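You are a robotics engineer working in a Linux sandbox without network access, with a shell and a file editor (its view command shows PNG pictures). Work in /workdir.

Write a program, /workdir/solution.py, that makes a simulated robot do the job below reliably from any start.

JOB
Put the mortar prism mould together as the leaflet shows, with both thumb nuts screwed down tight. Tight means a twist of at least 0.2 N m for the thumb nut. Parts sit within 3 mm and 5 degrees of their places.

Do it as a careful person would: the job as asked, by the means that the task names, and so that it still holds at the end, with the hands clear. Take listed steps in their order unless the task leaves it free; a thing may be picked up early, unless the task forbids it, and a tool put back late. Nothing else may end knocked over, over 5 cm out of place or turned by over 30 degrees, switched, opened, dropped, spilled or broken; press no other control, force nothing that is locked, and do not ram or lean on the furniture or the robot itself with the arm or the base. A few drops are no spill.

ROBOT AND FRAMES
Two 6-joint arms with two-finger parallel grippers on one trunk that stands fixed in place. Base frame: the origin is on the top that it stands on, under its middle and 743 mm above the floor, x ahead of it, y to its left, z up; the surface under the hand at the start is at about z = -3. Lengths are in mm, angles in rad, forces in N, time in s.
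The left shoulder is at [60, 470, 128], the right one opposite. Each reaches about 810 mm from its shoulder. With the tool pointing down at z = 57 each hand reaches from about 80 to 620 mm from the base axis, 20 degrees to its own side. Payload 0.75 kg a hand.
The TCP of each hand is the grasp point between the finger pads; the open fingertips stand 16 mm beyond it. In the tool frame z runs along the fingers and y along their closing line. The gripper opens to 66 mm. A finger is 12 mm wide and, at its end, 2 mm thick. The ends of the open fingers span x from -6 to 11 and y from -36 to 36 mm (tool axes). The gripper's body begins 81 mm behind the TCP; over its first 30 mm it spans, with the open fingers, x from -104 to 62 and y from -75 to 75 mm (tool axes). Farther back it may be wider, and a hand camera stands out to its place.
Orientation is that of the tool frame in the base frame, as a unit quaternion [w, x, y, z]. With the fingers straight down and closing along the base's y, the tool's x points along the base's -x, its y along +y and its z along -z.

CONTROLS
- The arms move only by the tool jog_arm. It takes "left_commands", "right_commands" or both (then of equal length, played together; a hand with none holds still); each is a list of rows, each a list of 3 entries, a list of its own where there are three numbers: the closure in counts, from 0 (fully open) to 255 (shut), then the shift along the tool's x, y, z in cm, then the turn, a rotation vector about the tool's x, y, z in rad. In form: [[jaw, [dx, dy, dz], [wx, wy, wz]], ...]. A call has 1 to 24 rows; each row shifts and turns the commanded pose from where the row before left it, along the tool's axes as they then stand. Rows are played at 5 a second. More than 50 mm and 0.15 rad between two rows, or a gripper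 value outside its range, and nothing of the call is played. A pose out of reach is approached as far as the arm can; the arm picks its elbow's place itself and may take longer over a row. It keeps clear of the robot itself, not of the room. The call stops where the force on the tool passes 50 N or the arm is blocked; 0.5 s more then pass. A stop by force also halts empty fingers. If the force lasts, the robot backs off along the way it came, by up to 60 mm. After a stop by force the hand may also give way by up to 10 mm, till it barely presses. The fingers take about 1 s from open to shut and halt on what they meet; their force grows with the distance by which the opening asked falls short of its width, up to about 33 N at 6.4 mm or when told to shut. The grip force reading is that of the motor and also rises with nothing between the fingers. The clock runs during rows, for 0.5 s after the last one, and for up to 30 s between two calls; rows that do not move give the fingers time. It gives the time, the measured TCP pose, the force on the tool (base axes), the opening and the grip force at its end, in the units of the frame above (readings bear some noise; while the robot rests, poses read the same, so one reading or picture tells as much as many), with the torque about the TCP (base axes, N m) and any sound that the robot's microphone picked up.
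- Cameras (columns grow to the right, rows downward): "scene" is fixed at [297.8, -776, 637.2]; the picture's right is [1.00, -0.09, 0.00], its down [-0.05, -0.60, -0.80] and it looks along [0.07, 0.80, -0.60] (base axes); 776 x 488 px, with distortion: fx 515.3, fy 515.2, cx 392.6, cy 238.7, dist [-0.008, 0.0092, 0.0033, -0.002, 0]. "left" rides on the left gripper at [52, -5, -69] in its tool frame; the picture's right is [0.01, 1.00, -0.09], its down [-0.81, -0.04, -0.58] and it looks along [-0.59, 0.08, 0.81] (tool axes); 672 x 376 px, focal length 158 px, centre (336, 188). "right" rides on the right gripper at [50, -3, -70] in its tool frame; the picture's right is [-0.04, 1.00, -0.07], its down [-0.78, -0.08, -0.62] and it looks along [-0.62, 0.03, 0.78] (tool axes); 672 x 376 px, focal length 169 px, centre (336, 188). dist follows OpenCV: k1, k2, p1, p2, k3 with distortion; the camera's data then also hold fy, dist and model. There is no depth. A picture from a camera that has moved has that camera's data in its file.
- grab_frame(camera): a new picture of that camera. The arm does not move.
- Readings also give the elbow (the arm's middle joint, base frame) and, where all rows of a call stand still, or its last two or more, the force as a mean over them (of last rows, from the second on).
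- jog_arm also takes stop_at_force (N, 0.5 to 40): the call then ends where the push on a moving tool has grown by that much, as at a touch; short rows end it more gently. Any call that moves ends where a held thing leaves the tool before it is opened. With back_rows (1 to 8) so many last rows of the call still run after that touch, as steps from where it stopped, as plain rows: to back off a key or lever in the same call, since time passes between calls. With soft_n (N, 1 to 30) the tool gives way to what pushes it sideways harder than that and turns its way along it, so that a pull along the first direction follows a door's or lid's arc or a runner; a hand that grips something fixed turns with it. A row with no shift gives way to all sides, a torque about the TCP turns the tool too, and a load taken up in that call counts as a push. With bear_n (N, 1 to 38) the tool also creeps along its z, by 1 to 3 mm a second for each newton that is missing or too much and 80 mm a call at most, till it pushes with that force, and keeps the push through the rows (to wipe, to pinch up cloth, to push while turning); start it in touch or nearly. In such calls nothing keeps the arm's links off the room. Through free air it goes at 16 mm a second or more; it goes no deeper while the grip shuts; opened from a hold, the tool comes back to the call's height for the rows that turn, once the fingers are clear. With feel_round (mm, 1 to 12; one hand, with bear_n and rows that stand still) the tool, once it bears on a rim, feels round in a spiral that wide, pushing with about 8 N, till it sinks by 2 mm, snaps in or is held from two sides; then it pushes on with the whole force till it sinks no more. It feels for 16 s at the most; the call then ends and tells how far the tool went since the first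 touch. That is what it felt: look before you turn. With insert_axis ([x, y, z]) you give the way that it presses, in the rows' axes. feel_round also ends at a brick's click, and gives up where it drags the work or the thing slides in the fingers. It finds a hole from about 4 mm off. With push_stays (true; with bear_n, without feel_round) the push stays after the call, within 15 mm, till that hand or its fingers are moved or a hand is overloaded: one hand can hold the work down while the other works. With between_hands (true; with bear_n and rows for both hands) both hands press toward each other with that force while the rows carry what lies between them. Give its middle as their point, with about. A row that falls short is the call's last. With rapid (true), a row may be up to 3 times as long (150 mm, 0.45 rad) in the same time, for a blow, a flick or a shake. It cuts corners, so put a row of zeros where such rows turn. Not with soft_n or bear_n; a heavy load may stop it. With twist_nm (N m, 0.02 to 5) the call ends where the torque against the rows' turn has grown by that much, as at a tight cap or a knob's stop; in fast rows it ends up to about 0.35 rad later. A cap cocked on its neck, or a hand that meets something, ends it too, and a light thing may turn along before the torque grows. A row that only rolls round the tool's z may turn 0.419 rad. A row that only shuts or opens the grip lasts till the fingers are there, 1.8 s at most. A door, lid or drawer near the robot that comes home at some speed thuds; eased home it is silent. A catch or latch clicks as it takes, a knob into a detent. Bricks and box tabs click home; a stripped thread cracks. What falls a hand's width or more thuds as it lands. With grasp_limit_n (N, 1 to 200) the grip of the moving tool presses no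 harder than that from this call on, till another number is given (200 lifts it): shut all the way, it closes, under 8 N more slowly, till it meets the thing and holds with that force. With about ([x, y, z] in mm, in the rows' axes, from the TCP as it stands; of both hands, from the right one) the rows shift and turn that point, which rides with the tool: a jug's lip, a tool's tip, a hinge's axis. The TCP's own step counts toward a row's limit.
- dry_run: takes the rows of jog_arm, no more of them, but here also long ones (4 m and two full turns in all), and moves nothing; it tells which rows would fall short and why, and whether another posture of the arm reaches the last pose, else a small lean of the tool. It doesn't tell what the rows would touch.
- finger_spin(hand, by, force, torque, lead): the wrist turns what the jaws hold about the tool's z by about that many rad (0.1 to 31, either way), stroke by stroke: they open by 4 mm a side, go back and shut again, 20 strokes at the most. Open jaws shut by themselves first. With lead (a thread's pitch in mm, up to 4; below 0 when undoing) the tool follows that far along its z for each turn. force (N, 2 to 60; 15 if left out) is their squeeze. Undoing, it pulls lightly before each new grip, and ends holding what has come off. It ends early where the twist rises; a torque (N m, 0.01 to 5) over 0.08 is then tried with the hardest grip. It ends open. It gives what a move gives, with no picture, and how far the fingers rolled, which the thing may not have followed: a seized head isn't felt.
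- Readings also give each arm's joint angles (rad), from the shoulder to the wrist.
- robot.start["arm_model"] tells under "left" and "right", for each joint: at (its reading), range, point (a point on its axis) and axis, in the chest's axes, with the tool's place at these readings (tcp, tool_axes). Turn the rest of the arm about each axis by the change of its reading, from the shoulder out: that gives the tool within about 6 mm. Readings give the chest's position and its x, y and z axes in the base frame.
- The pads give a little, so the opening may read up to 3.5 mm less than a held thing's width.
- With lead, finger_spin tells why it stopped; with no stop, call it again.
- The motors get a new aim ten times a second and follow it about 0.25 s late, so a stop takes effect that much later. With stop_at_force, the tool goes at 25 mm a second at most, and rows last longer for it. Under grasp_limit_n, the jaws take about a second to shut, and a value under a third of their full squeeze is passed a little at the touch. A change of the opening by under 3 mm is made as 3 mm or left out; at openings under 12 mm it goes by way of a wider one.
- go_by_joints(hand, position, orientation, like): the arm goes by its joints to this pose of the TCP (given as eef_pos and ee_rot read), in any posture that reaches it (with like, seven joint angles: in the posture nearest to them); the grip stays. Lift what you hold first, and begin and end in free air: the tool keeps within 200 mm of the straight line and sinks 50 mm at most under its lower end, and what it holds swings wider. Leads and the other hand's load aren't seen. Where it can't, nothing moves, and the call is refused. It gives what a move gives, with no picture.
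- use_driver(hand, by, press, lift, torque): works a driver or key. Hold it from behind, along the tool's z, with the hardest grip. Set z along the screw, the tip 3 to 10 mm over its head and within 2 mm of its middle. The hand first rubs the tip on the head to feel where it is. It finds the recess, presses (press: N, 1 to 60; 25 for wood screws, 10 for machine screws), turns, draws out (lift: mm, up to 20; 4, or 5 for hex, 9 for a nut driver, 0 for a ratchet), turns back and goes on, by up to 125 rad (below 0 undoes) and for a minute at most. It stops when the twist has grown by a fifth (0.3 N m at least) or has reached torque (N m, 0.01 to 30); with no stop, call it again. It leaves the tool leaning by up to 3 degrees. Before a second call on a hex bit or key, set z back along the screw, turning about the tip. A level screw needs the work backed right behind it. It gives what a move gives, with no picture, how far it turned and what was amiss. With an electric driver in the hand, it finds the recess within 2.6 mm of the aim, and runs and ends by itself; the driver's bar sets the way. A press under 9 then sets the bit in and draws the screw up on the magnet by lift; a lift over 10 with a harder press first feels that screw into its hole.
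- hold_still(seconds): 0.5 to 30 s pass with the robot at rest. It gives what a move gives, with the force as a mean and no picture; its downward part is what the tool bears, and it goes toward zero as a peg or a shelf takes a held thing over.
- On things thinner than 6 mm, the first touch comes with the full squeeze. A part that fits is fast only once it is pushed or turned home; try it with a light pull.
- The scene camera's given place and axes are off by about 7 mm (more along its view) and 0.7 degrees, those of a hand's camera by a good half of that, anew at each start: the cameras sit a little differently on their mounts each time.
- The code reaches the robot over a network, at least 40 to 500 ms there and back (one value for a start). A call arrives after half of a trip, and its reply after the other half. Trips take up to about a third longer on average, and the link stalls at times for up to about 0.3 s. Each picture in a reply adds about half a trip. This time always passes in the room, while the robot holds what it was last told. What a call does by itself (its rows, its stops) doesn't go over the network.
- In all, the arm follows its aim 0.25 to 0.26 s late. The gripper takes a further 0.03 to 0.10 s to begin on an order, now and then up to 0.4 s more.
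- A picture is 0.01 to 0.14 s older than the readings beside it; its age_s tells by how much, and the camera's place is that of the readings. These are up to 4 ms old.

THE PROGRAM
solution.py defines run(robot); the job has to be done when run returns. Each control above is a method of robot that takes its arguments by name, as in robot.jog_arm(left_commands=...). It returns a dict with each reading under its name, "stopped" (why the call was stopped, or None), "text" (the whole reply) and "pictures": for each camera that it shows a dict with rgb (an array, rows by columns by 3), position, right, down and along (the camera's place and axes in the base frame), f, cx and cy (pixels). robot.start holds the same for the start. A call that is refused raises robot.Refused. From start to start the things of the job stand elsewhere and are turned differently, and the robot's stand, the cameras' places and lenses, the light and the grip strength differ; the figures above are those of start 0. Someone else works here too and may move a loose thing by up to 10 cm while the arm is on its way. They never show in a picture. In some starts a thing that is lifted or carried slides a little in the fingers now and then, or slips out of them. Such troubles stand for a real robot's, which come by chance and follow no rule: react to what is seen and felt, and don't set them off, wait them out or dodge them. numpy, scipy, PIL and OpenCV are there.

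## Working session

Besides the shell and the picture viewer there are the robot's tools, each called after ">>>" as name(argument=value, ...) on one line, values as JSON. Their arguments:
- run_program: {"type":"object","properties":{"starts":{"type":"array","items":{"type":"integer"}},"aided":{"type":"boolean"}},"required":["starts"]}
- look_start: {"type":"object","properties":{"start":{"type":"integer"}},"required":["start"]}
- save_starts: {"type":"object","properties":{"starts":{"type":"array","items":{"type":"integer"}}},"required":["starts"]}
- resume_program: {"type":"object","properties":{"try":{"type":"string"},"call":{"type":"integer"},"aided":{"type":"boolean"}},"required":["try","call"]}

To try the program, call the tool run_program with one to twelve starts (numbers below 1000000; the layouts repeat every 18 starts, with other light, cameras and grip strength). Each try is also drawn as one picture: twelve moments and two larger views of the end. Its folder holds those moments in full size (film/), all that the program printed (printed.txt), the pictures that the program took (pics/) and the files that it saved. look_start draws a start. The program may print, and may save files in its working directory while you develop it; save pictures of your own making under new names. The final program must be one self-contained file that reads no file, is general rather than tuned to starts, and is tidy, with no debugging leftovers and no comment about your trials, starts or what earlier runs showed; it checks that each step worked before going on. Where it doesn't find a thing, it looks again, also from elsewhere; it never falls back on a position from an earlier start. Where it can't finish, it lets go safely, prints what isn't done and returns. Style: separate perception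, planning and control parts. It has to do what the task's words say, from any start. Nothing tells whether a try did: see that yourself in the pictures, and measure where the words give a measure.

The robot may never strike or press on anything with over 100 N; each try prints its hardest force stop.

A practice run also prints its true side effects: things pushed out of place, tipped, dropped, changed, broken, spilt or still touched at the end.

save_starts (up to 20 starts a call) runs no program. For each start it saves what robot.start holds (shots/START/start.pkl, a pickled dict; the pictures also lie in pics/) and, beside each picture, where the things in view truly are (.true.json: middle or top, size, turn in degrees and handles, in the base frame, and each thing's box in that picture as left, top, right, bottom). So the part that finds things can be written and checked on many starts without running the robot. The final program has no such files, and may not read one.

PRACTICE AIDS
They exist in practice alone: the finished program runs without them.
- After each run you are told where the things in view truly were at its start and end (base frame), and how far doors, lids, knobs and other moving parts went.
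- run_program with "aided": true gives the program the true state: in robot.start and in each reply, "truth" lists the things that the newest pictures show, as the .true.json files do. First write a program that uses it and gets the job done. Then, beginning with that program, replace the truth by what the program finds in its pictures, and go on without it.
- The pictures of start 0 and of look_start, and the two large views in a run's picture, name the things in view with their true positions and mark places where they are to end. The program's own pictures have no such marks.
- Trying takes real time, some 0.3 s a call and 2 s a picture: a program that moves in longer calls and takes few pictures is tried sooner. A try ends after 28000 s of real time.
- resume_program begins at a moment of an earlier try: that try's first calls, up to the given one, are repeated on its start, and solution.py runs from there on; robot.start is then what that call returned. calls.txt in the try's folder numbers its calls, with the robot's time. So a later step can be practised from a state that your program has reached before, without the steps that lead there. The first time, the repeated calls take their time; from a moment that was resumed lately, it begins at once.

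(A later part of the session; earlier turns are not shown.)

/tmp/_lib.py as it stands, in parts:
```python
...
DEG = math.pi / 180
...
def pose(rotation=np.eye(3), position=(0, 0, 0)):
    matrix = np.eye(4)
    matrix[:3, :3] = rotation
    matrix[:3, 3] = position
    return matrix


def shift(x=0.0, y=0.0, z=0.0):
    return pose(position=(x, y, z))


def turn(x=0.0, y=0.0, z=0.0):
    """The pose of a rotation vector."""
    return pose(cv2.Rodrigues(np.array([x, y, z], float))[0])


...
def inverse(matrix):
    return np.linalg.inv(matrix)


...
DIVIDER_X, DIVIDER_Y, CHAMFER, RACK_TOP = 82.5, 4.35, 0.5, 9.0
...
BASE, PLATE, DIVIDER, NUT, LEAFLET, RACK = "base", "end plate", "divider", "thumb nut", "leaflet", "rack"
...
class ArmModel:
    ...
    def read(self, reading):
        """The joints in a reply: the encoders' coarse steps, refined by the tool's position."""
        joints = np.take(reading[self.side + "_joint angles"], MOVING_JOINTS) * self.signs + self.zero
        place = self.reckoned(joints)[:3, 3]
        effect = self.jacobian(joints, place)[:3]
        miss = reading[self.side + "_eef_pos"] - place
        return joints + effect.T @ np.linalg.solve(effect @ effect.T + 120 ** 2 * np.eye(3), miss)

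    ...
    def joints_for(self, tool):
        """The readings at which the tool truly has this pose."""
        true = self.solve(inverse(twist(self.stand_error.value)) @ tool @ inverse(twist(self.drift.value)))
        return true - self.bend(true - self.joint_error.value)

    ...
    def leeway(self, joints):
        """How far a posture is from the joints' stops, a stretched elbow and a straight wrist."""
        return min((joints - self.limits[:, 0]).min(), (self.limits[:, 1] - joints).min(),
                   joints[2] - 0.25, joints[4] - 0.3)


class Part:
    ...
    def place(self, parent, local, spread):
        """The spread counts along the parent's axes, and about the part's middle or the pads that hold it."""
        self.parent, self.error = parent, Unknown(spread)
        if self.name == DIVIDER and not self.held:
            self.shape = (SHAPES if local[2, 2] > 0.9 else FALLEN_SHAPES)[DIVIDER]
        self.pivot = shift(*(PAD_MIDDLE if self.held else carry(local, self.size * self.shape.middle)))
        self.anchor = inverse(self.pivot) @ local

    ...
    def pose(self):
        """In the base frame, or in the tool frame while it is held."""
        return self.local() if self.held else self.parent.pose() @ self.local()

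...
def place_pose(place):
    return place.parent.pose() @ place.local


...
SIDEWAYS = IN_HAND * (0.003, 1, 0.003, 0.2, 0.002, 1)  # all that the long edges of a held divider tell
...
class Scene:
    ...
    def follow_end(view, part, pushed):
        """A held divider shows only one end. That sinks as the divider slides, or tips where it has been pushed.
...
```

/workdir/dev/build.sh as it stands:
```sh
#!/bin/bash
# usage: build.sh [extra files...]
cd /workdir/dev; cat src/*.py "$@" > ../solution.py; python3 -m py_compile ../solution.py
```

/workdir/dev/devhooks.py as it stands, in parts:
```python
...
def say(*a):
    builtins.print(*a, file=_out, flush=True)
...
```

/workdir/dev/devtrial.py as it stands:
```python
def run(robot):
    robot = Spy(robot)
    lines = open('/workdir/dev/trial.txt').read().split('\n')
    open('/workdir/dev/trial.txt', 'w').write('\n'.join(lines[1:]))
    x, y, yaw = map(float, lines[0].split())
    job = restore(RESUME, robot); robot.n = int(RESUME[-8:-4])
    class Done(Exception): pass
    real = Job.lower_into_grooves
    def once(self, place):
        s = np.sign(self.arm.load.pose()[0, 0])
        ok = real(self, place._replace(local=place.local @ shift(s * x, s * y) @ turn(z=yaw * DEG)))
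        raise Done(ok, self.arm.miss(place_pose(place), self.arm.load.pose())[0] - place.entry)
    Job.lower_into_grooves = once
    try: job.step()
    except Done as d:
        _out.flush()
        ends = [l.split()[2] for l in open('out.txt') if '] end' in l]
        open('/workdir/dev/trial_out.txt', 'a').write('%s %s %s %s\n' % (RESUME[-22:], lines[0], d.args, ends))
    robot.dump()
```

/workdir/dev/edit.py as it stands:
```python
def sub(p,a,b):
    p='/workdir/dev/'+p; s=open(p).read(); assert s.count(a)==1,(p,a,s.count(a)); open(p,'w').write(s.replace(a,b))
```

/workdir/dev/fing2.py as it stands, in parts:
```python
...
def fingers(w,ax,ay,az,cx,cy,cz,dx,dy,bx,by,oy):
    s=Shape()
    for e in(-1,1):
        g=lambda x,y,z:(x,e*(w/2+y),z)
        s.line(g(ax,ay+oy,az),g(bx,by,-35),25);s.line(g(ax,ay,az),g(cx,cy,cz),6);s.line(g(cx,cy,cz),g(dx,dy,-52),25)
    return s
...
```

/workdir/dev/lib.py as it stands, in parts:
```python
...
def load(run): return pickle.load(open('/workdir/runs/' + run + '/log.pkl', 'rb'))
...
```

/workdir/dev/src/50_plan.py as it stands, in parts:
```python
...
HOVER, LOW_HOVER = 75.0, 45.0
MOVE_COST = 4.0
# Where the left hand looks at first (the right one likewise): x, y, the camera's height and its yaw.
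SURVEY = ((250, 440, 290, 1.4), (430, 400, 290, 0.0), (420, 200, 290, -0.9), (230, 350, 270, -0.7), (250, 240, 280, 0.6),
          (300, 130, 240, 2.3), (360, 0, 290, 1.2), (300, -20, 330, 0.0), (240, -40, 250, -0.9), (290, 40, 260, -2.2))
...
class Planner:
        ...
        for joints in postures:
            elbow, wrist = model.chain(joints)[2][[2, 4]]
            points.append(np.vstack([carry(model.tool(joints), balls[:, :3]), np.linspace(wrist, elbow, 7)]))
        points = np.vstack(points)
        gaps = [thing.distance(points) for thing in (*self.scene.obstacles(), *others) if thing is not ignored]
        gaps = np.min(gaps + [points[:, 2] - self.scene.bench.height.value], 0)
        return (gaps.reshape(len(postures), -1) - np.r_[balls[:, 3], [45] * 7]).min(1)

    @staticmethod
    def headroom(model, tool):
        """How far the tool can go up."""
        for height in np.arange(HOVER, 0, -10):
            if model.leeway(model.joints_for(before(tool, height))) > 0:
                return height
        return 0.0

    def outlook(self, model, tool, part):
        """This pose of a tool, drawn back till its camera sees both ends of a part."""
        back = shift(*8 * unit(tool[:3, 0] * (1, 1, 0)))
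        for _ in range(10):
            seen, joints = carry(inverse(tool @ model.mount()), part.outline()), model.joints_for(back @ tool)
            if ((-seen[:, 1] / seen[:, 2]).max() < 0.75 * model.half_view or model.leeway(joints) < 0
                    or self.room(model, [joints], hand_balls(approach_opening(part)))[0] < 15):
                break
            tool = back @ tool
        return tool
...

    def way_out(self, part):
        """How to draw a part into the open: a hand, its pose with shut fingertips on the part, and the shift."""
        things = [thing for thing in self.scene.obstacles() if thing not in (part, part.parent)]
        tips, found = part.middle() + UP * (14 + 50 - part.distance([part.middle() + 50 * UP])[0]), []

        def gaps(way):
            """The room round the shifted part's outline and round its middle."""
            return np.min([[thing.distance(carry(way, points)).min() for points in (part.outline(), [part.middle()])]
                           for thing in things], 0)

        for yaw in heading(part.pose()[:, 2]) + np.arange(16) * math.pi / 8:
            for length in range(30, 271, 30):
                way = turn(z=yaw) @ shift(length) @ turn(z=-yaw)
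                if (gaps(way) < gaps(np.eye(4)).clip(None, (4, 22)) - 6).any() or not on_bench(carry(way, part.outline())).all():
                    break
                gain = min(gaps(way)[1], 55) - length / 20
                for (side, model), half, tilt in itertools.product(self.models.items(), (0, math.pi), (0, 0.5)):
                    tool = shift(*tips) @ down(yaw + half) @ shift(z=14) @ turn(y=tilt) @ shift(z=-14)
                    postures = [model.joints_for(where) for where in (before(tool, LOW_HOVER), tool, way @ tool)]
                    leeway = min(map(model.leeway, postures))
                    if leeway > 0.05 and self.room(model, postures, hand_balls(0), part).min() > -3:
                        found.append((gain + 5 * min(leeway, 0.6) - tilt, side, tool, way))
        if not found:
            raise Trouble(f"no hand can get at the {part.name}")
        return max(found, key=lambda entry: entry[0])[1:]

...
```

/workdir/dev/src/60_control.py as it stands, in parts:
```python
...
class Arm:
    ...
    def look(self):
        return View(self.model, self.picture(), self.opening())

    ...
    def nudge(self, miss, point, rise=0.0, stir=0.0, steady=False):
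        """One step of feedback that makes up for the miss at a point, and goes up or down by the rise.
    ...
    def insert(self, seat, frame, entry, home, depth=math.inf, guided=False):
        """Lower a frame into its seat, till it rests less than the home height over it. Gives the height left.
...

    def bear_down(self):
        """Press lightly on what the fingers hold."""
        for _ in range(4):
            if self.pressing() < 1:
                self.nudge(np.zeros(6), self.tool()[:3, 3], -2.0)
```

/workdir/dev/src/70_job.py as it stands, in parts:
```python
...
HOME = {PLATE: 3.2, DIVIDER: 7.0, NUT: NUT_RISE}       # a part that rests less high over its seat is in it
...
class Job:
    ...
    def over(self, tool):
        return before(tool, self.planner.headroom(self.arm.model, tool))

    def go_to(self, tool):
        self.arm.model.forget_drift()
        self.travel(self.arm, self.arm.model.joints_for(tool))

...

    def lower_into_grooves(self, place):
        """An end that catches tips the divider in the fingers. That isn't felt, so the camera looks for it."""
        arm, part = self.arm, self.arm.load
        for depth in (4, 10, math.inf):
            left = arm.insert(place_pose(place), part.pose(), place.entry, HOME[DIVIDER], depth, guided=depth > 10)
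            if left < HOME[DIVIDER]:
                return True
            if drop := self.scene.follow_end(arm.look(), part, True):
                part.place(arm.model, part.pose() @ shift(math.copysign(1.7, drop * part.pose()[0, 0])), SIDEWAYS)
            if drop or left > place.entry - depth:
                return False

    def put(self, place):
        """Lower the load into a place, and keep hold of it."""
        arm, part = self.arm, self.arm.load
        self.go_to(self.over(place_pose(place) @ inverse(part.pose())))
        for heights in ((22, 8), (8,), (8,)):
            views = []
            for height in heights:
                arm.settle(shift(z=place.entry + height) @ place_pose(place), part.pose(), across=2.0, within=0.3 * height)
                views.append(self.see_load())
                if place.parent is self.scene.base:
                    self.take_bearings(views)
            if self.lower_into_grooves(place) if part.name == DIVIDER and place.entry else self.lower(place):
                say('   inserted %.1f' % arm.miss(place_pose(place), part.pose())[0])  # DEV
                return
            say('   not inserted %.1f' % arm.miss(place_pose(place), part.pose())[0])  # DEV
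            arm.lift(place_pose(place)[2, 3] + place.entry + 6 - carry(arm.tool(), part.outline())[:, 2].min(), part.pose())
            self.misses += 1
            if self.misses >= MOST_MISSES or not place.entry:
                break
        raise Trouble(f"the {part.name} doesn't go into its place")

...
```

View /tmp/a.png

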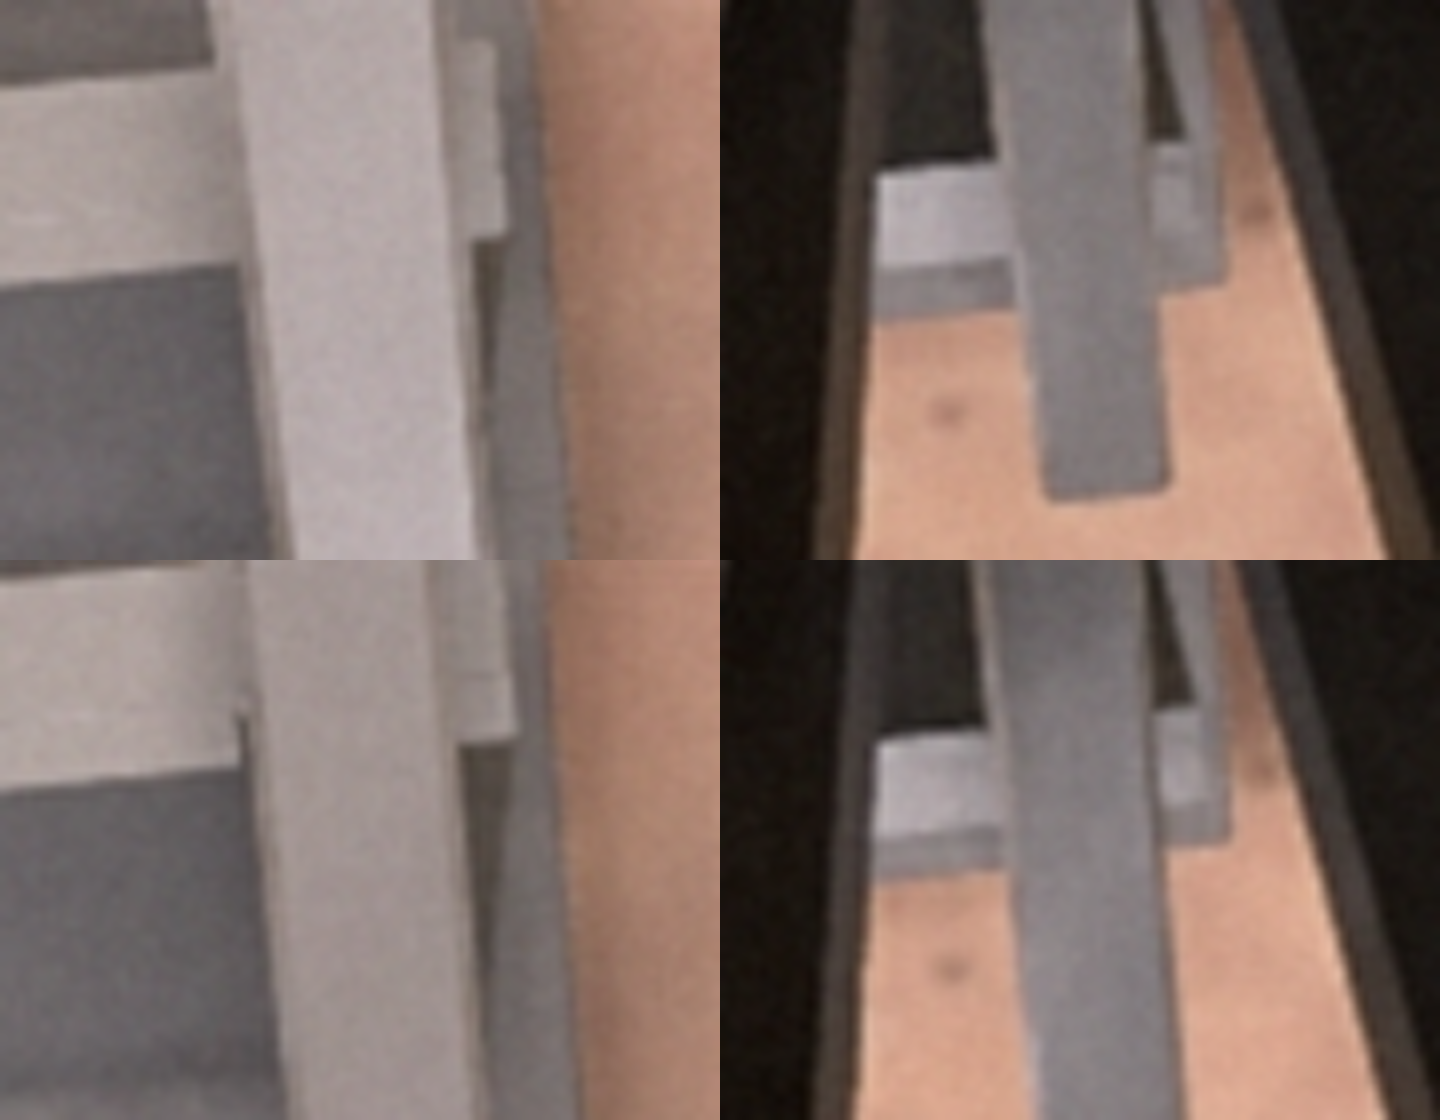

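```bash
cd /workdir/dev; cp -r src keep/src_033; cat > e1.py <<'E'
from edit import sub
J='src/70_job.py'; C='src/60_control.py'; P='src/50_plan.py'
sub(J,'''    def lower_into_grooves(self, place):
        """An end that catches tips the divider in the fingers. That isn't felt, so the camera looks for it."""
        arm, part = self.arm, self.arm.load
        for depth in (4, 10, math.inf):
            left = arm.insert(place_pose(place), part.pose(), place.entry, HOME[DIVIDER], depth, guided=depth > 10)
            if left < HOME[DIVIDER]:
                return True
            if drop := self.scene.follow_end(arm.look(), part, True):
                part.place(arm.model, part.pose() @ shift(math.copysign(1.7, drop * part.pose()[0, 0])), SIDEWAYS)
            if drop or left > place.entry - depth:
                return False
''','''    def has_caught(self):
        """An end that catches tips the divider in the fingers. That isn't felt, so the camera looks for it."""
        arm, part = self.arm, self.arm.load
        if drop := self.scene.follow_end(arm.look(), part, True):
            part.place(arm.model, part.pose() @ shift(np.sign(drop * part.pose()[0, 0])), SIDEWAYS)
        return bool(drop)

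    def lower_into_grooves(self, place, end):
        """A divider has hardly any play along itself. So one end goes in first, and leans on its groove to line up the other."""
        arm, part, seat, home = self.arm, self.arm.load, place_pose(place) @ end, HOME[DIVIDER]
        arm.insert(seat @ SLANT, part.pose() @ end, place.entry, home, depth=3)
        if self.has_caught():
            return False
        arm.graze(seat, part.pose() @ end, place.entry - 14)
        if self.has_caught():
            return False
        return arm.insert(seat, part.pose() @ end, place.entry, home, guided=True) < home
''')
sub(J,'''        self.go_to(self.over(place_pose(place) @ inverse(part.pose())))
''','''        grooved = part.name == DIVIDER and place.entry
        end = self.planner.first_end(arm.model, part, place) if grooved else None
        slant = end @ SLANT @ inverse(end) if grooved else np.eye(4)
        self.go_to(self.over(place_pose(place) @ slant @ inverse(part.pose())))
''')
sub(J,'''@ place_pose(place), part.pose(), across=2.0, within=0.3 * height)''','''@ place_pose(place) @ slant, part.pose(), across=2.0, within=0.3 * height)''')
sub(J,'''self.lower_into_grooves(place) if part.name == DIVIDER and place.entry else''','''self.lower_into_grooves(place, end) if grooved else''')
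sub(C,'''    def bear_down(self):''','''    def graze(self, seat, frame, height):
        """Lower a frame to a height over its seat, while the wrist's give keeps it pressed along its x."""
        lead, along = self.wrist_lead, np.r_[seat[:3, 0], 0, 0, 0]
        for rise in [0.0] * 2 + [-2.5] * 10:
            left, miss, point = self.miss(seat, frame)
            if left > height:
                say('     graze h %.1f along %.1f' % (left, -miss @ along))  # DEV
                self.nudge(miss + along * (2.0 - miss @ along), point, rise, steady=True)
                self.wrist_lead = lead

    def bear_down(self):''')
sub(P,'''MOVE_COST = 4.0
''','''MOVE_COST = 4.0
SLANT = shift(-1.2) @ turn(y=3.5 * DEG)  # how a divider's first end comes into its groove
''')
sub(P,'''    def way_out(self, part):''','''    @staticmethod
    def first_end(model, divider, place):
        """The bottom of that end of a held divider which the arm can well dip, if possible the one in sight; x points out."""
        def ease(end):
            tool = shift(z=place.entry + 20) @ place_pose(place) @ end @ SLANT @ inverse(divider.pose() @ end)
            return min(model.leeway(model.joints_for(tool)), 0.1), -(divider.pose() @ end)[0, 0]

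        return max((turn(z=half) @ shift(DIVIDER_X * divider.size) for half in (0, math.pi)), key=ease)

    def way_out(self, part):''')
E
PYTHONPATH=. python3 e1.py
python3 - <<'E'
s=open('/workdir/dev/devtrial.py').read()
s=s.replace("def once(self, place):","def once(self, place, end):").replace("turn(z=yaw * DEG)))","turn(z=yaw * DEG)), end)")
open('/workdir/dev/devtrial.py','w').write(s)
E
printf -- '0 0 0\n1.5 0 0\n-1.5 0 0\n0 1.2 0\n0 -1.2 0\n' > trial.txt; rm trial_out.txt; ./build.sh devhooks.py devrun.py devtrial.py
```

```text
(no output)
```

>>> resume_program(try="033_start132", call=997)

```text
start 132: the program ran to its end; ended at 1708 s after 24 calls; force stops 0; side effects: prism wall is still touched; picture: runs/038_start132/film.png
truly, at the start (base frame, mm): mould base middle [389.0, -25.0, 10.0], turned -20.0 degrees; end plate middle [193.0, -268.0, 14.0], turned 61.0 degrees; end plate middle [332.0, -429.0, 14.0], turned -103.0 degrees; mould divider middle [322.0, 276.0, 22.0], turned 2.0 degrees; mould divider middle [323.0, 232.0, 22.0], turned 2.0 degrees; mould divider middle [325.0, 189.0, 22.0], turned 2.0 degrees; mould divider middle [326.0, 145.0, 22.0], turned 2.0 degrees; thumb nut middle [261.0, 326.0, 7.0], turned 140.0 degrees; thumb nut middle [430.0, 360.0, 7.0], turned -163.0 degrees; leaflet middle [686.0, -170.0, 119.0], turned -79.0 degrees
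truly, at the end (base frame, mm): mould base middle [389.0, -25.0, 10.0], turned -20.0 degrees; end plate middle [297.0, 8.0, 27.0], turned 160.0 degrees; end plate middle [481.0, -58.0, 27.0], turned -20.0 degrees; mould divider middle [414.0, 43.0, 27.0], turned 160.0 degrees; mould divider middle [398.0, -2.0, 27.0], turned 160.0 degrees; mould divider middle [365.0, -91.0, 54.0], turned 161.0 degrees; mould divider middle [326.0, 145.0, 22.0], turned 2.0 degrees; thumb nut middle [290.0, 11.0, 38.0], turned 33.0 degrees; thumb nut middle [489.0, -60.0, 38.0], turned -11.0 degrees; leaflet middle [686.0, -170.0, 119.0], turned -79.0 degrees
```

```bash
cd /workdir/dev; cat trial_out.txt; cut -c1-150 ../runs/038_start132/out.txt | tail -n +8
```

```text
_start132/job_0997.pkl 0 0 0 (False, np.float64(-9.572887316751327)) ['0.0', '5.0']
       nudge [2.9 3.8 -0.0 | 1.18 -1.09 -0.15] rise -3.6 stir 0.0 z 83.4 press -1.2 [0.9 1.  0.8] [ 8.  4.  4. -4. -3. 17.]
  [002] load 0.62 [0.0 -0.0 0.0 | 0.00 -0.00 0.02] 9.2
  [003] bearings 0.70 [-0.4 -0.0 0.0 | -0.00 0.00 0.01] [0.1 -0.1 0.5 | 0.14 -0.06 0.09]
     ins h 46.9 behind 0.0
       nudge [0.9 1.6 -0.0 | 0.55 -0.57 0.23] rise -2.9 stir 0.0 z 80.3 press -0.3 [0.9 0.8 0.9] [ 8.  5.  2. -3.  1. 17.]
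     ins h 43.8 behind 0.0
       nudge [0.4 0.6 -0.0 | 0.17 -0.30 -0.02] rise -2.0 stir 0.0 z 78.1 press -0.2 [0.9 0.8 0.9] [ 6.  6.  2. -5. -1. 15.]
     ins h 41.6 behind 0.0
       nudge [1.0 -0.2 -0.0 | 0.16 -0.36 0.10] rise -0.0 stir 0.0 z 77.4 press -0.7 [0.9 0.8 0.9] [ 6.  4.  2. -9. -1. 16.]
     ins h 40.9 behind 0.0
       nudge [1.0 -0.1 -0.0 | 0.24 -0.41 0.10] rise -0.0 stir 0.0 z 77.6 press -1.2 [0.9 0.8 0.9] [ 5.  4. -0. -4.  2. 12.]
     ins h 40.5 behind 0.0
       nudge [-0.6 0.3 -0.0 | 0.31 0.10 -0.01] rise -2.0 stir 0.0 z 75.4 press -0.2 [0.9 0.8 0.9] [ 5.  5. -1.  0.  5. 11.]
     ins h 38.2 behind 0.0
       nudge [-0.9 -0.2 -0.0 | 0.30 0.17 -0.09] rise -0.0 stir 0.0 z 74.8 press -1.2 [0.9 0.8 0.9] [ 3.  5. -4.  3.  4.  7.]
     ins h 37.6 behind 0.0
       nudge [0.3 -0.1 -0.0 | 0.38 0.10 -0.03] rise -2.0 stir 0.0 z 73.3 press -0.3 [0.9 0.8 0.9] [ 3.  7. -3.  0.  5.  7.]
     ins h 36.2 behind 0.6
       nudge [0.1 -0.8 -0.0 | 0.34 0.10 0.01] rise -2.0 stir 0.0 z 71.2 press 0.2 [0.9 0.7 0.9] [ 3.  8. -5. -1.  6.  7.]
  [004] end 0.0
     graze h 34.1 along -0.6
       nudge [-1.9 0.6 -0.0 | 1.73 3.27 -0.05] rise 0.0 stir 0.0 z 70.8 press -0.3 [0.9 0.7 0.9] [ 3.  8. -5.  7.  5.  4.]
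     graze h 33.9 along -0.3
       nudge [-1.9 0.6 -0.0 | 1.70 3.16 0.01] rise 0.0 stir 0.0 z 70.8 press 0.3 [0.9 0.7 0.9] [ 3.  8. -5.  9.  5.  3.]
     graze h 33.9 along -0.3
       nudge [-1.9 0.6 -0.0 | 1.70 3.16 0.01] rise -2.5 stir 0.0 z 68.2 press 0.6 [0.9 0.6 0.9] [ 4. 11. -8. 11. 10.  4.]
     graze h 31.2 along -0.6
       nudge [-1.9 0.7 -0.0 | 1.75 3.19 -0.19] rise -2.5 stir 0.0 z 64.6 press 1.2 [0.9 0.8 0.9] [ 4. 11. -9.  9.  9.  7.]
     graze h 27.7 along -0.6
       nudge [-2.0 0.4 -0.0 | 1.84 3.08 -0.31] rise -2.5 stir 0.0 z 62.6 press 1.8 [0.9 0.8 0.9] [ 4. 12. -8. 11.  6.  7.]
     graze h 25.7 along -0.8
       nudge [-1.9 0.5 -0.0 | 2.04 3.08 -0.29] rise -2.5 stir 0.0 z 60.5 press 1.6 [0.9 0.7 0.9] [ 4. 14. -9. 10.  7.  7.]
  [005] end 5.0
```

```bash
cd /workdir/dev; sed -i "s/say('     graze h %.1f along %.1f' % (left, -miss @ along))/say('     graze h %.1f along %.1f side %.1f yaw %.2f' % (left, -miss @ along, -miss[:3] @ seat[:3, 1], -miss[5] \/ DEG))/" src/60_control.py; printf -- '0 1.2 0\n0 -1.2 0\n' > trial.txt; ./build.sh devhooks.py devrun.py devtrial.py
```

```text
(no output)
```

>>> resume_program(try="033_start132", call=997)

```text
start 132: the program ran to its end; ended at 1699 s after 16 calls; force stops 0; side effects: prism wall is still touched; picture: runs/039_start132/film.png
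truly, at the start (base frame, mm): mould base middle [389.0, -25.0, 10.0], turned -20.0 degrees; end plate middle [193.0, -268.0, 14.0], turned 61.0 degrees; end plate middle [332.0, -429.0, 14.0], turned -103.0 degrees; mould divider middle [322.0, 276.0, 22.0], turned 2.0 degrees; mould divider middle [323.0, 232.0, 22.0], turned 2.0 degrees; mould divider middle [325.0, 189.0, 22.0], turned 2.0 degrees; mould divider middle [326.0, 145.0, 22.0], turned 2.0 degrees; thumb nut middle [261.0, 326.0, 7.0], turned 140.0 degrees; thumb nut middle [430.0, 360.0, 7.0], turned -163.0 degrees; leaflet middle [686.0, -170.0, 119.0], turned -79.0 degrees
truly, at the end (base frame, mm): mould base middle [389.0, -25.0, 10.0], turned -20.0 degrees; end plate middle [297.0, 8.0, 27.0], turned 160.0 degrees; end plate middle [481.0, -58.0, 27.0], turned -20.0 degrees; mould divider middle [414.0, 43.0, 27.0], turned 160.0 degrees; mould divider middle [398.0, -2.0, 27.0], turned 160.0 degrees; mould divider middle [365.0, -90.0, 65.0], turned 160.0 degrees; mould divider middle [326.0, 145.0, 22.0], turned 2.0 degrees; thumb nut middle [290.0, 11.0, 38.0], turned 33.0 degrees; thumb nut middle [489.0, -60.0, 38.0], turned -11.0 degrees; leaflet middle [686.0, -170.0, 119.0], turned -79.0 degrees
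```

>>> resume_program(try="033_start132", call=997)

```text
start 132: the program ran to its end; ended at 1707 s after 23 calls; force stops 0; side effects: prism wall is still touched; picture: runs/040_start132/film.png
truly, at the start (base frame, mm): mould base middle [389.0, -25.0, 10.0], turned -20.0 degrees; end plate middle [193.0, -268.0, 14.0], turned 61.0 degrees; end plate middle [332.0, -429.0, 14.0], turned -103.0 degrees; mould divider middle [322.0, 276.0, 22.0], turned 2.0 degrees; mould divider middle [323.0, 232.0, 22.0], turned 2.0 degrees; mould divider middle [325.0, 189.0, 22.0], turned 2.0 degrees; mould divider middle [326.0, 145.0, 22.0], turned 2.0 degrees; thumb nut middle [261.0, 326.0, 7.0], turned 140.0 degrees; thumb nut middle [430.0, 360.0, 7.0], turned -163.0 degrees; leaflet middle [686.0, -170.0, 119.0], turned -79.0 degrees
truly, at the end (base frame, mm): mould base middle [389.0, -25.0, 10.0], turned -20.0 degrees; end plate middle [297.0, 8.0, 27.0], turned 160.0 degrees; end plate middle [481.0, -58.0, 27.0], turned -20.0 degrees; mould divider middle [414.0, 43.0, 27.0], turned 160.0 degrees; mould divider middle [398.0, -2.0, 27.0], turned 160.0 degrees; mould divider middle [365.0, -92.0, 54.0], turned 160.0 degrees; mould divider middle [326.0, 145.0, 22.0], turned 2.0 degrees; thumb nut middle [290.0, 11.0, 38.0], turned 33.0 degrees; thumb nut middle [489.0, -60.0, 38.0], turned -11.0 degrees; leaflet middle [686.0, -170.0, 119.0], turned -79.0 degrees
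```

```bash
cd /workdir/dev; cat trial_out.txt; for r in 039 040; do echo $r; sed -n '/\] end/,$p' ../runs/${r}_start132/out.txt | grep -v nudge | cut -c1-150; done
```

```text
_start132/job_0997.pkl 0 0 0 (False, np.float64(-9.572887316751327)) ['0.0', '5.0']
_start132/job_0997.pkl 0 1.2 0 (False, np.float64(-0.6108702091008027)) ['-4.75']
_start132/job_0997.pkl 0 -1.2 0 (False, np.float64(-11.080008401164296)) ['-0.0', '5.5']
039
  [004] end -4.75
040
  [004] end -0.0
     graze h 33.0 along -0.4 side -0.2 yaw 0.22
     graze h 32.4 along -0.6 side -0.4 yaw 0.08
     graze h 32.4 along -0.6 side -0.4 yaw 0.08
     graze h 30.5 along -0.7 side -0.5 yaw 0.01
     graze h 28.1 along -1.0 side -0.4 yaw 0.08
     graze h 27.8 along -0.9 side -1.0 yaw 0.20
  [005] end 5.5
```

```bash
cd /workdir/dev; printf -- '0 0.2 0.73\n0 -1.8 -0.73\n' > trial.txt; cd ../runs; python3 - <<'E'
import pickle,cv2,numpy as np
ims=[]
for r in ('038','040'):
    s,log=pickle.load(open(r+'_start132/log.pkl','rb'))
    P=[x[2]['pictures']['right']['rgb'][:,:,::-1] for x in log if x[0]=='grab_frame']
    ims.append(np.hstack([cv2.resize(np.ascontiguousarray(p[y:y+60,x:x+80]),None,fx=9,fy=9,interpolation=cv2.INTER_CUBIC) for p in P[-2:] for x,y in((285,0),)]))
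im=np.vstack(ims).astype(float); im=((im-60)*1.9).clip(0,255)
cv2.imwrite('/tmp/a.png',im)
E
```

```text
[ WARN:0@0.101] global loadsave.cpp:1063 imwrite_ Unsupported depth image for selected encoder is fallbacked to CV_8U.
```

View /tmp/a.png

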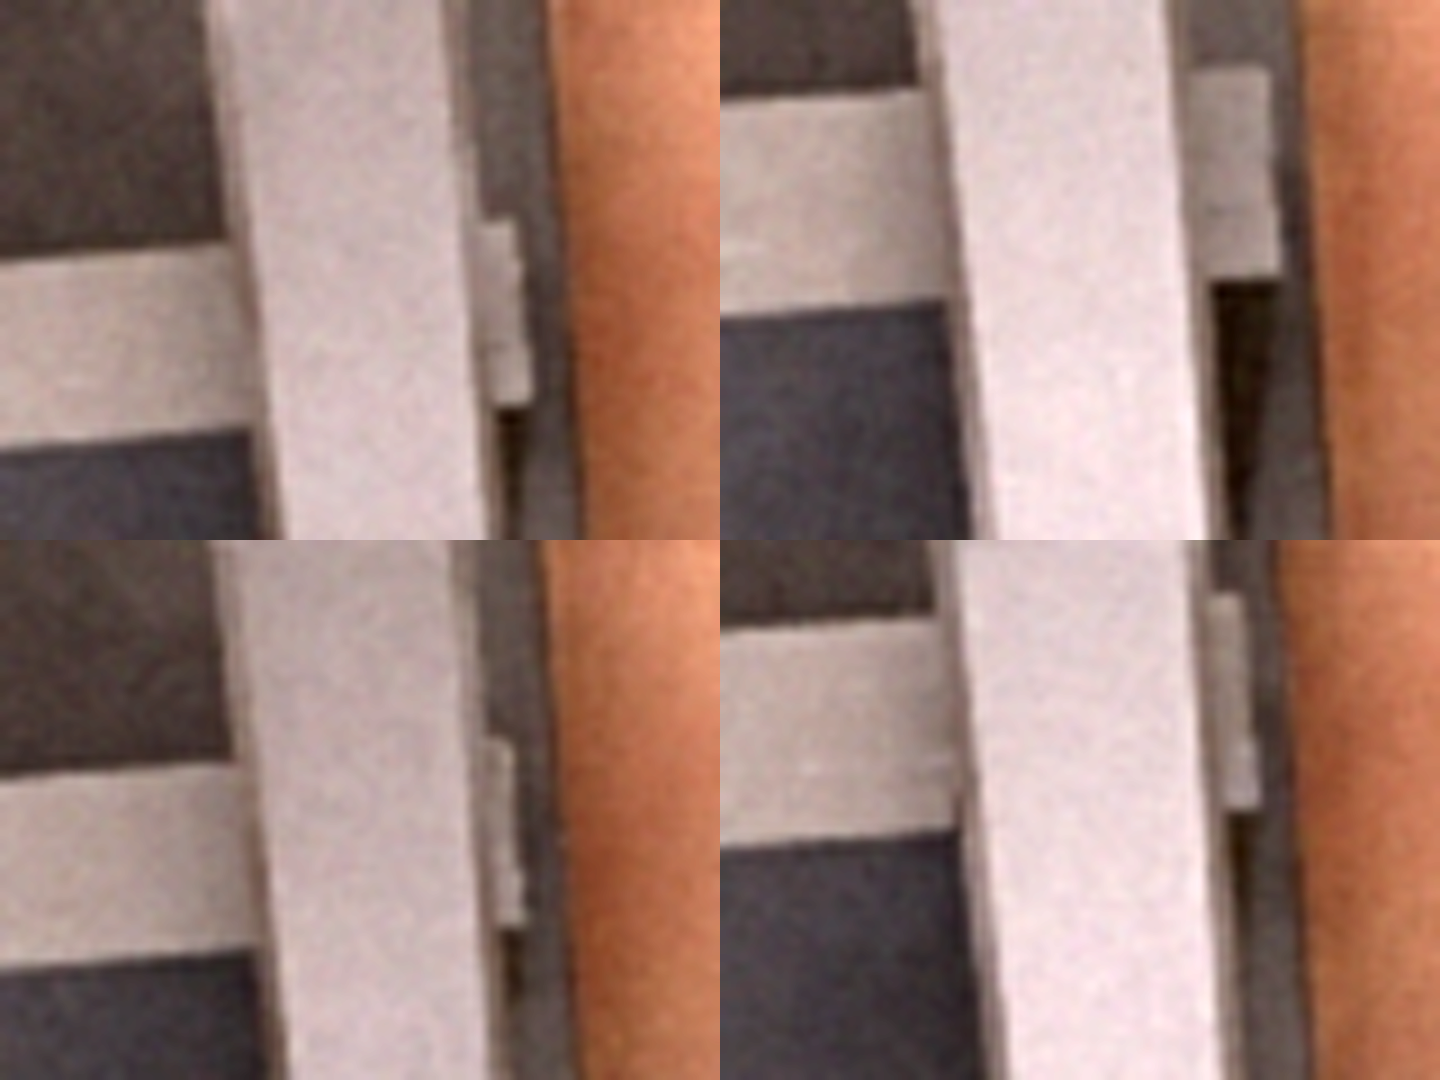

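>>> resume_program(try="033_start132", call=997)

```text
start 132: the program ran to its end; ended at 1709 s after 25 calls; force stops 0; side effects: prism wall is still touched; picture: runs/041_start132/film.png
truly, at the start (base frame, mm): mould base middle [389.0, -25.0, 10.0], turned -20.0 degrees; end plate middle [193.0, -268.0, 14.0], turned 61.0 degrees; end plate middle [332.0, -429.0, 14.0], turned -103.0 degrees; mould divider middle [322.0, 276.0, 22.0], turned 2.0 degrees; mould divider middle [323.0, 232.0, 22.0], turned 2.0 degrees; mould divider middle [325.0, 189.0, 22.0], turned 2.0 degrees; mould divider middle [326.0, 145.0, 22.0], turned 2.0 degrees; thumb nut middle [261.0, 326.0, 7.0], turned 140.0 degrees; thumb nut middle [430.0, 360.0, 7.0], turned -163.0 degrees; leaflet middle [686.0, -170.0, 119.0], turned -79.0 degrees
truly, at the end (base frame, mm): mould base middle [389.0, -25.0, 10.0], turned -20.0 degrees; end plate middle [297.0, 8.0, 27.0], turned 160.0 degrees; end plate middle [481.0, -58.0, 27.0], turned -20.0 degrees; mould divider middle [414.0, 43.0, 27.0], turned 160.0 degrees; mould divider middle [398.0, -2.0, 27.0], turned 160.0 degrees; mould divider middle [366.0, -91.0, 50.0], turned 161.0 degrees; mould divider middle [326.0, 145.0, 22.0], turned 2.0 degrees; thumb nut middle [290.0, 11.0, 38.0], turned 33.0 degrees; thumb nut middle [489.0, -60.0, 38.0], turned -11.0 degrees; leaflet middle [686.0, -170.0, 119.0], turned -79.0 degrees
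```

>>> resume_program(try="033_start132", call=997)

```text
start 132: the program ran to its end; ended at 1709 s after 25 calls; force stops 0; side effects: prism wall is still touched; picture: runs/042_start132/film.png
truly, at the start (base frame, mm): mould base middle [389.0, -25.0, 10.0], turned -20.0 degrees; end plate middle [193.0, -268.0, 14.0], turned 61.0 degrees; end plate middle [332.0, -429.0, 14.0], turned -103.0 degrees; mould divider middle [322.0, 276.0, 22.0], turned 2.0 degrees; mould divider middle [323.0, 232.0, 22.0], turned 2.0 degrees; mould divider middle [325.0, 189.0, 22.0], turned 2.0 degrees; mould divider middle [326.0, 145.0, 22.0], turned 2.0 degrees; thumb nut middle [261.0, 326.0, 7.0], turned 140.0 degrees; thumb nut middle [430.0, 360.0, 7.0], turned -163.0 degrees; leaflet middle [686.0, -170.0, 119.0], turned -79.0 degrees
truly, at the end (base frame, mm): mould base middle [389.0, -25.0, 10.0], turned -20.0 degrees; end plate middle [297.0, 8.0, 27.0], turned 160.0 degrees; end plate middle [481.0, -58.0, 27.0], turned -20.0 degrees; mould divider middle [414.0, 43.0, 27.0], turned 160.0 degrees; mould divider middle [398.0, -2.0, 27.0], turned 160.0 degrees; mould divider middle [364.0, -93.0, 55.0], turned 159.0 degrees; mould divider middle [326.0, 145.0, 22.0], turned 2.0 degrees; thumb nut middle [290.0, 11.0, 38.0], turned 33.0 degrees; thumb nut middle [489.0, -60.0, 38.0], turned -11.0 degrees; leaflet middle [686.0, -170.0, 119.0], turned -79.0 degrees
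```

```bash
cd /workdir/dev; tail -2 trial_out.txt; for r in 041 042; do echo $r; sed -n '/\] end/,$p' ../runs/${r}_start132/out.txt | grep -v nudge | cut -c1-150; done
```

```text
_start132/job_0997.pkl 0 0.2 0.73 (False, np.float64(-13.691649673120956)) ['0.0', '7.0']
_start132/job_0997.pkl 0 -1.8 -0.73 (False, np.float64(-9.972715914376579)) ['-0.0', '4.75']
041
  [004] end 0.0
     graze h 33.2 along -0.2 side 1.0 yaw 0.30
     graze h 32.7 along -0.2 side 0.9 yaw 0.14
     graze h 32.7 along -0.2 side 0.9 yaw 0.14
     graze h 30.4 along -0.4 side 0.6 yaw 0.02
     graze h 27.8 along -0.7 side 0.4 yaw -0.06
     graze h 27.1 along -0.7 side 0.5 yaw -0.01
     graze h 24.2 along -0.7 side 0.4 yaw 0.20
  [005] end 7.0
042
  [004] end -0.0
     graze h 32.3 along -0.5 side 1.2 yaw 0.35
     graze h 30.0 along -0.8 side 1.2 yaw 0.00
     graze h 29.9 along -0.8 side 0.8 yaw 0.01
     graze h 27.6 along -1.0 side 0.7 yaw 0.02
     graze h 27.5 along -1.0 side 0.4 yaw 0.07
  [005] end 4.75
```

```bash
cd /workdir/dev; sed -i "s/along \* (2.0 - miss @ along)/along * (4.5 - miss @ along)/" src/60_control.py; printf -- '0 0 0\n0 -1 0\n' > trial.txt; ./build.sh devhooks.py devrun.py devtrial.py
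```

```text
(no output)
```

>>> resume_program(try="033_start132", call=997)

```text
start 132: the program ran to its end; ended at 1707 s after 23 calls; force stops 0; side effects: prism wall is still touched; picture: runs/043_start132/film.png
truly, at the start (base frame, mm): mould base middle [389.0, -25.0, 10.0], turned -20.0 degrees; end plate middle [193.0, -268.0, 14.0], turned 61.0 degrees; end plate middle [332.0, -429.0, 14.0], turned -103.0 degrees; mould divider middle [322.0, 276.0, 22.0], turned 2.0 degrees; mould divider middle [323.0, 232.0, 22.0], turned 2.0 degrees; mould divider middle [325.0, 189.0, 22.0], turned 2.0 degrees; mould divider middle [326.0, 145.0, 22.0], turned 2.0 degrees; thumb nut middle [261.0, 326.0, 7.0], turned 140.0 degrees; thumb nut middle [430.0, 360.0, 7.0], turned -163.0 degrees; leaflet middle [686.0, -170.0, 119.0], turned -79.0 degrees
truly, at the end (base frame, mm): mould base middle [389.0, -25.0, 10.0], turned -20.0 degrees; end plate middle [297.0, 8.0, 27.0], turned 160.0 degrees; end plate middle [481.0, -58.0, 27.0], turned -20.0 degrees; mould divider middle [414.0, 43.0, 27.0], turned 160.0 degrees; mould divider middle [398.0, -2.0, 27.0], turned 160.0 degrees; mould divider middle [365.0, -92.0, 53.0], turned 160.0 degrees; mould divider middle [326.0, 145.0, 22.0], turned 2.0 degrees; thumb nut middle [290.0, 11.0, 38.0], turned 33.0 degrees; thumb nut middle [489.0, -60.0, 38.0], turned -11.0 degrees; leaflet middle [686.0, -170.0, 119.0], turned -79.0 degrees
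```

```bash
cd /workdir/dev; tail -1 trial_out.txt; for r in 043; do echo $r; sed -n '/\] end/,$p' ../runs/${r}_start132/out.txt | cut -c1-150; done
```

```text
_start132/job_0997.pkl 0 0 0 (False, np.float64(-11.565197854568403)) ['0.0', '7.5']
043
  [004] end 0.0
     graze h 34.8 along -1.0 side 1.2 yaw 0.01
       nudge [-3.8 2.6 -0.0 | 1.63 2.77 -0.01] rise 0.0 stir 0.0 z 70.1 press -0.6 [0.9 0.9 0.9] [ 6.  6. -5. 13. -1.  7.]
     graze h 34.0 along -0.2 side 1.1 yaw -0.06
       nudge [-3.9 2.5 -0.0 | 1.59 2.50 0.06] rise 0.0 stir 0.0 z 69.6 press -1.8 [0.9 0.9 0.9] [10.  6. -5. 11. -1.  5.]
     graze h 34.0 along -0.5 side 1.0 yaw -0.41
       nudge [-3.9 2.5 -0.0 | 1.40 2.17 0.41] rise -2.5 stir 0.0 z 67.7 press 0.4 [0.9 0.4 0.9] [ 11.  11. -10.  16.   7.   4.]
     graze h 32.3 along -0.4 side 0.8 yaw -0.06
       nudge [-4.0 2.3 -0.0 | 1.12 2.10 0.06] rise -2.5 stir 0.0 z 65.9 press 2.5 [0.9 0.4 0.9] [ 12.  15. -11.  17.   1.   4.]
     graze h 30.6 along -0.6 side 0.9 yaw -0.08
       nudge [-3.9 2.3 -0.0 | 1.19 2.00 0.08] rise -2.5 stir 0.0 z 61.9 press 1.4 [0.9 0.8 0.9] [ 12.  14. -10.  19.   2.   4.]
     graze h 26.6 along -0.3 side 0.9 yaw 0.05
       nudge [-3.9 2.4 -0.0 | 1.47 1.86 -0.05] rise -2.5 stir 0.0 z 58.6 press 0.9 [0.9 0.9 0.9] [ 12.  14. -11.  20.   0.   7.]
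  [005] end 7.5
```

```bash
cd /workdir/dev; sed -n '/^def fit(/,/^def best_of/p' src/30_view.py | head -60; sed -n 76,108p src/10_shapes.py; sed -n 131,139p src/10_shapes.py; sed -n '/^def seats/,/^def is_in/p' src/*.py
```

```text
def fit(sightings, unknowns, others=(), reaches=(4, 3, 2, 2, 1.5)):
    """Adjust the unknowns till the parts' edges lie on those in the pictures.

    Sightings are pairs of a view and a part; the others may hide them. Each reach is one round
    of looking for edges that many pixels off. Gives the unknowns' covariance.
    """
    ends = np.cumsum([len(unknown.value) for unknown in unknowns])
    columns = {unknown: range(end - len(unknown.value), end) for unknown, end in zip(unknowns, ends)}
    for reach in reaches:
        cameras = {view: slopes(view.frames, view.unknowns(), columns) for view in {s[0] for s in sightings}}
        bodies = {part: slopes(part.matrix, part.unknowns(), columns) for part in {s[1] for s in sightings}}
        blocks = []
        for view, part in sightings:
            points, pixels, normals, trust = view.visible_edges(part, others)
            if len(points) < 4:
                continue
            offsets, clearness = view.find_edges(pixels, normals, reach, part.shape.brass)
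            (frames, view_columns, frame_rates), (body, part_columns, body_rates) = cameras[view], bodies[part]
            frame = frames[int(part.held)]
            seen = carry(frame @ body, points)
            pull = np.c_[normals, -(normals * seen[:, :2]).sum(1) / seen[:, 2]] * view.focal / seen[:, 2:]
            by_entry = (pull[:, :, None] * np.c_[points, np.ones(len(points))][:, None]).reshape(-1, 12)
            rates = np.concatenate([frame_rates[:, int(part.held)] @ body, frame @ body_rates])
            blocks.append((view_columns + part_columns, by_entry @ rates[:, :3].reshape(-1, 12).T,
                           offsets, trust * clearness / 0.5 ** 2, part.shape.brass))
        strain = np.concatenate([(u.value - u.expected) / u.spread for u in unknowns])
        step = np.zeros(ends[-1])
        for width in (0.8, 0.4, 0.3, 0.3):
            normal, right = np.eye(ends[-1]), -strain
            for used, rows, offsets, weights, brass in blocks:
                weights = weights / (1 + ((offsets - rows @ step[used]) / (width * reach)) ** 2) ** 2
                weighted = rows.T * weights
                if brass:                    # colour bleeds, so an outline that is wider all round tells little
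                    weighted -= np.outer(weighted.sum(1), weights) / (weights.sum() + 10)
                normal[np.ix_(used, used)] += weighted @ rows
                right[used] += weighted @ offsets
            step = np.linalg.solve(normal, right)
        for unknown in unknowns:
            unknown.value += step[columns[unknown]] * unknown.spread
    spread = np.concatenate([unknown.spread for unknown in unknowns])
    return inverse(normal) * np.outer(spread, spread)


def best_shift(view, parts, others, radius):
    """The shift in pixels at which some parts' edges best match the picture's."""
    shifts, marks = np.array(list(itertools.product(np.arange(-radius, radius + 1, 2), repeat=2))), 0
    for part in parts:
        _, pixels, normals, trust = view.visible_edges(part, others)
        marks += view.support(pixels + shifts[:, None], normals, part.shape.brass) @ trust
    return shifts[marks.argmax()]


def best_of(unknowns, guesses, improve, judge):
                                  np.maximum(bottom - points[:, 2], points[:, 2] - top)])
        return np.min([np.linalg.norm(e.clip(0), axis=1) + e.max(1).clip(None, 0) for e in excesses], 0)


# The kit's proportions, for walls 40 high. Its true scale is measured.
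WALL_HEIGHT = 40.0
BASE_X, BASE_Y, BASE_THICKNESS = 140.0, 95.0, 14.0
STUD_X, STUD_TOP, PIN_Y = 111.9, 18.3, 24.1
WALL_INNER, GROOVE_FLOOR, WALL_OUTER, WALL_Y = -31.05, -27.65, -20.1, 86.0
FOOT_END, FOOT_Y, FOOT_TOP = 13.8, 33.0, 5.0
GROOVES = (-75.3, -25.1, 25.1, 75.3)
DIVIDER_X, DIVIDER_Y, CHAMFER, RACK_TOP = 82.5, 4.35, 0.5, 9.0
NUT_TOP, HEAD_BOTTOM, FLANGE_TOP = 51.5, 37.5, 4.0
NUT_RISE = 11.4                                        # a nut that stands higher over its seat has missed the stud
HEAD_RADIUS, SHAFT_RADIUS, FLANGE_RADIUS = 13.5, 6.9, 10.2
LEAFLET_X, LEAFLET_LENGTH, LEAFLET_SLOPE = 210.0, 322.0, 53.5 * DEG


def base_shape():
    """Origin: the middle of the top face; x runs from stud to stud."""
    shape = Shape()
    shape.boxes.append(((-BASE_X, -BASE_Y, -BASE_THICKNESS), (BASE_X, BASE_Y, 0)))
    shape.ridges = [((-BASE_X, BASE_Y, 0), (BASE_X, BASE_Y, 0)), ((BASE_X, -BASE_Y, 0), (BASE_X, BASE_Y, 0))]
    shape.rectangle(BASE_X, BASE_Y, 0, (60, 40))
    shape.rectangle(BASE_X, BASE_Y, -BASE_THICKNESS, (30, 20), 0.1)
    for x in (-STUD_X, STUD_X):
        shape.cylinders.append((x, 0, 3, 0, STUD_TOP))
        shape.circle(x, 0, STUD_TOP, 3, 12)
        for y in (-PIN_Y, PIN_Y):
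            shape.circle(x, y, 8, 1.5, 6)
    return shape


        shape.circle(0, side * PIN_Y, FOOT_TOP, 3.4, 12)
    shape.circle(0, 0, FOOT_TOP, 4.5, 14)
    shape.line((WALL_OUTER, -WALL_Y, WALL_HEIGHT), (WALL_OUTER, WALL_Y, WALL_HEIGHT), 44)
    shape.line((WALL_OUTER, -FOOT_Y, FOOT_TOP), (WALL_OUTER, FOOT_Y, FOOT_TOP), 10, 0.5)
    shape.line((FOOT_END, -FOOT_Y, FOOT_TOP), (FOOT_END, FOOT_Y, FOOT_TOP), 18)
    return shape


def divider_shape(standing=True):
def seats(base, name):
    """The places that the leaflet gives to the parts of this name."""
    if name == DIVIDER:
        return [Place(base, shift(y=y * base.size), WALL_HEIGHT * base.size) for y in GROOVES]
    height = FOOT_TOP * (name == NUT)
    return [Place(base, turn(z=yaw) @ shift(STUD_X * base.size, 0, height * base.size), (STUD_TOP + 1.7 - height) * base.size)
            for yaw in (0, math.pi)]


def height_over(part, place):
    return part.middle()[2] - carry(place_pose(place), part.size * part.shape.middle)[2]


def is_in(part, seat):
```

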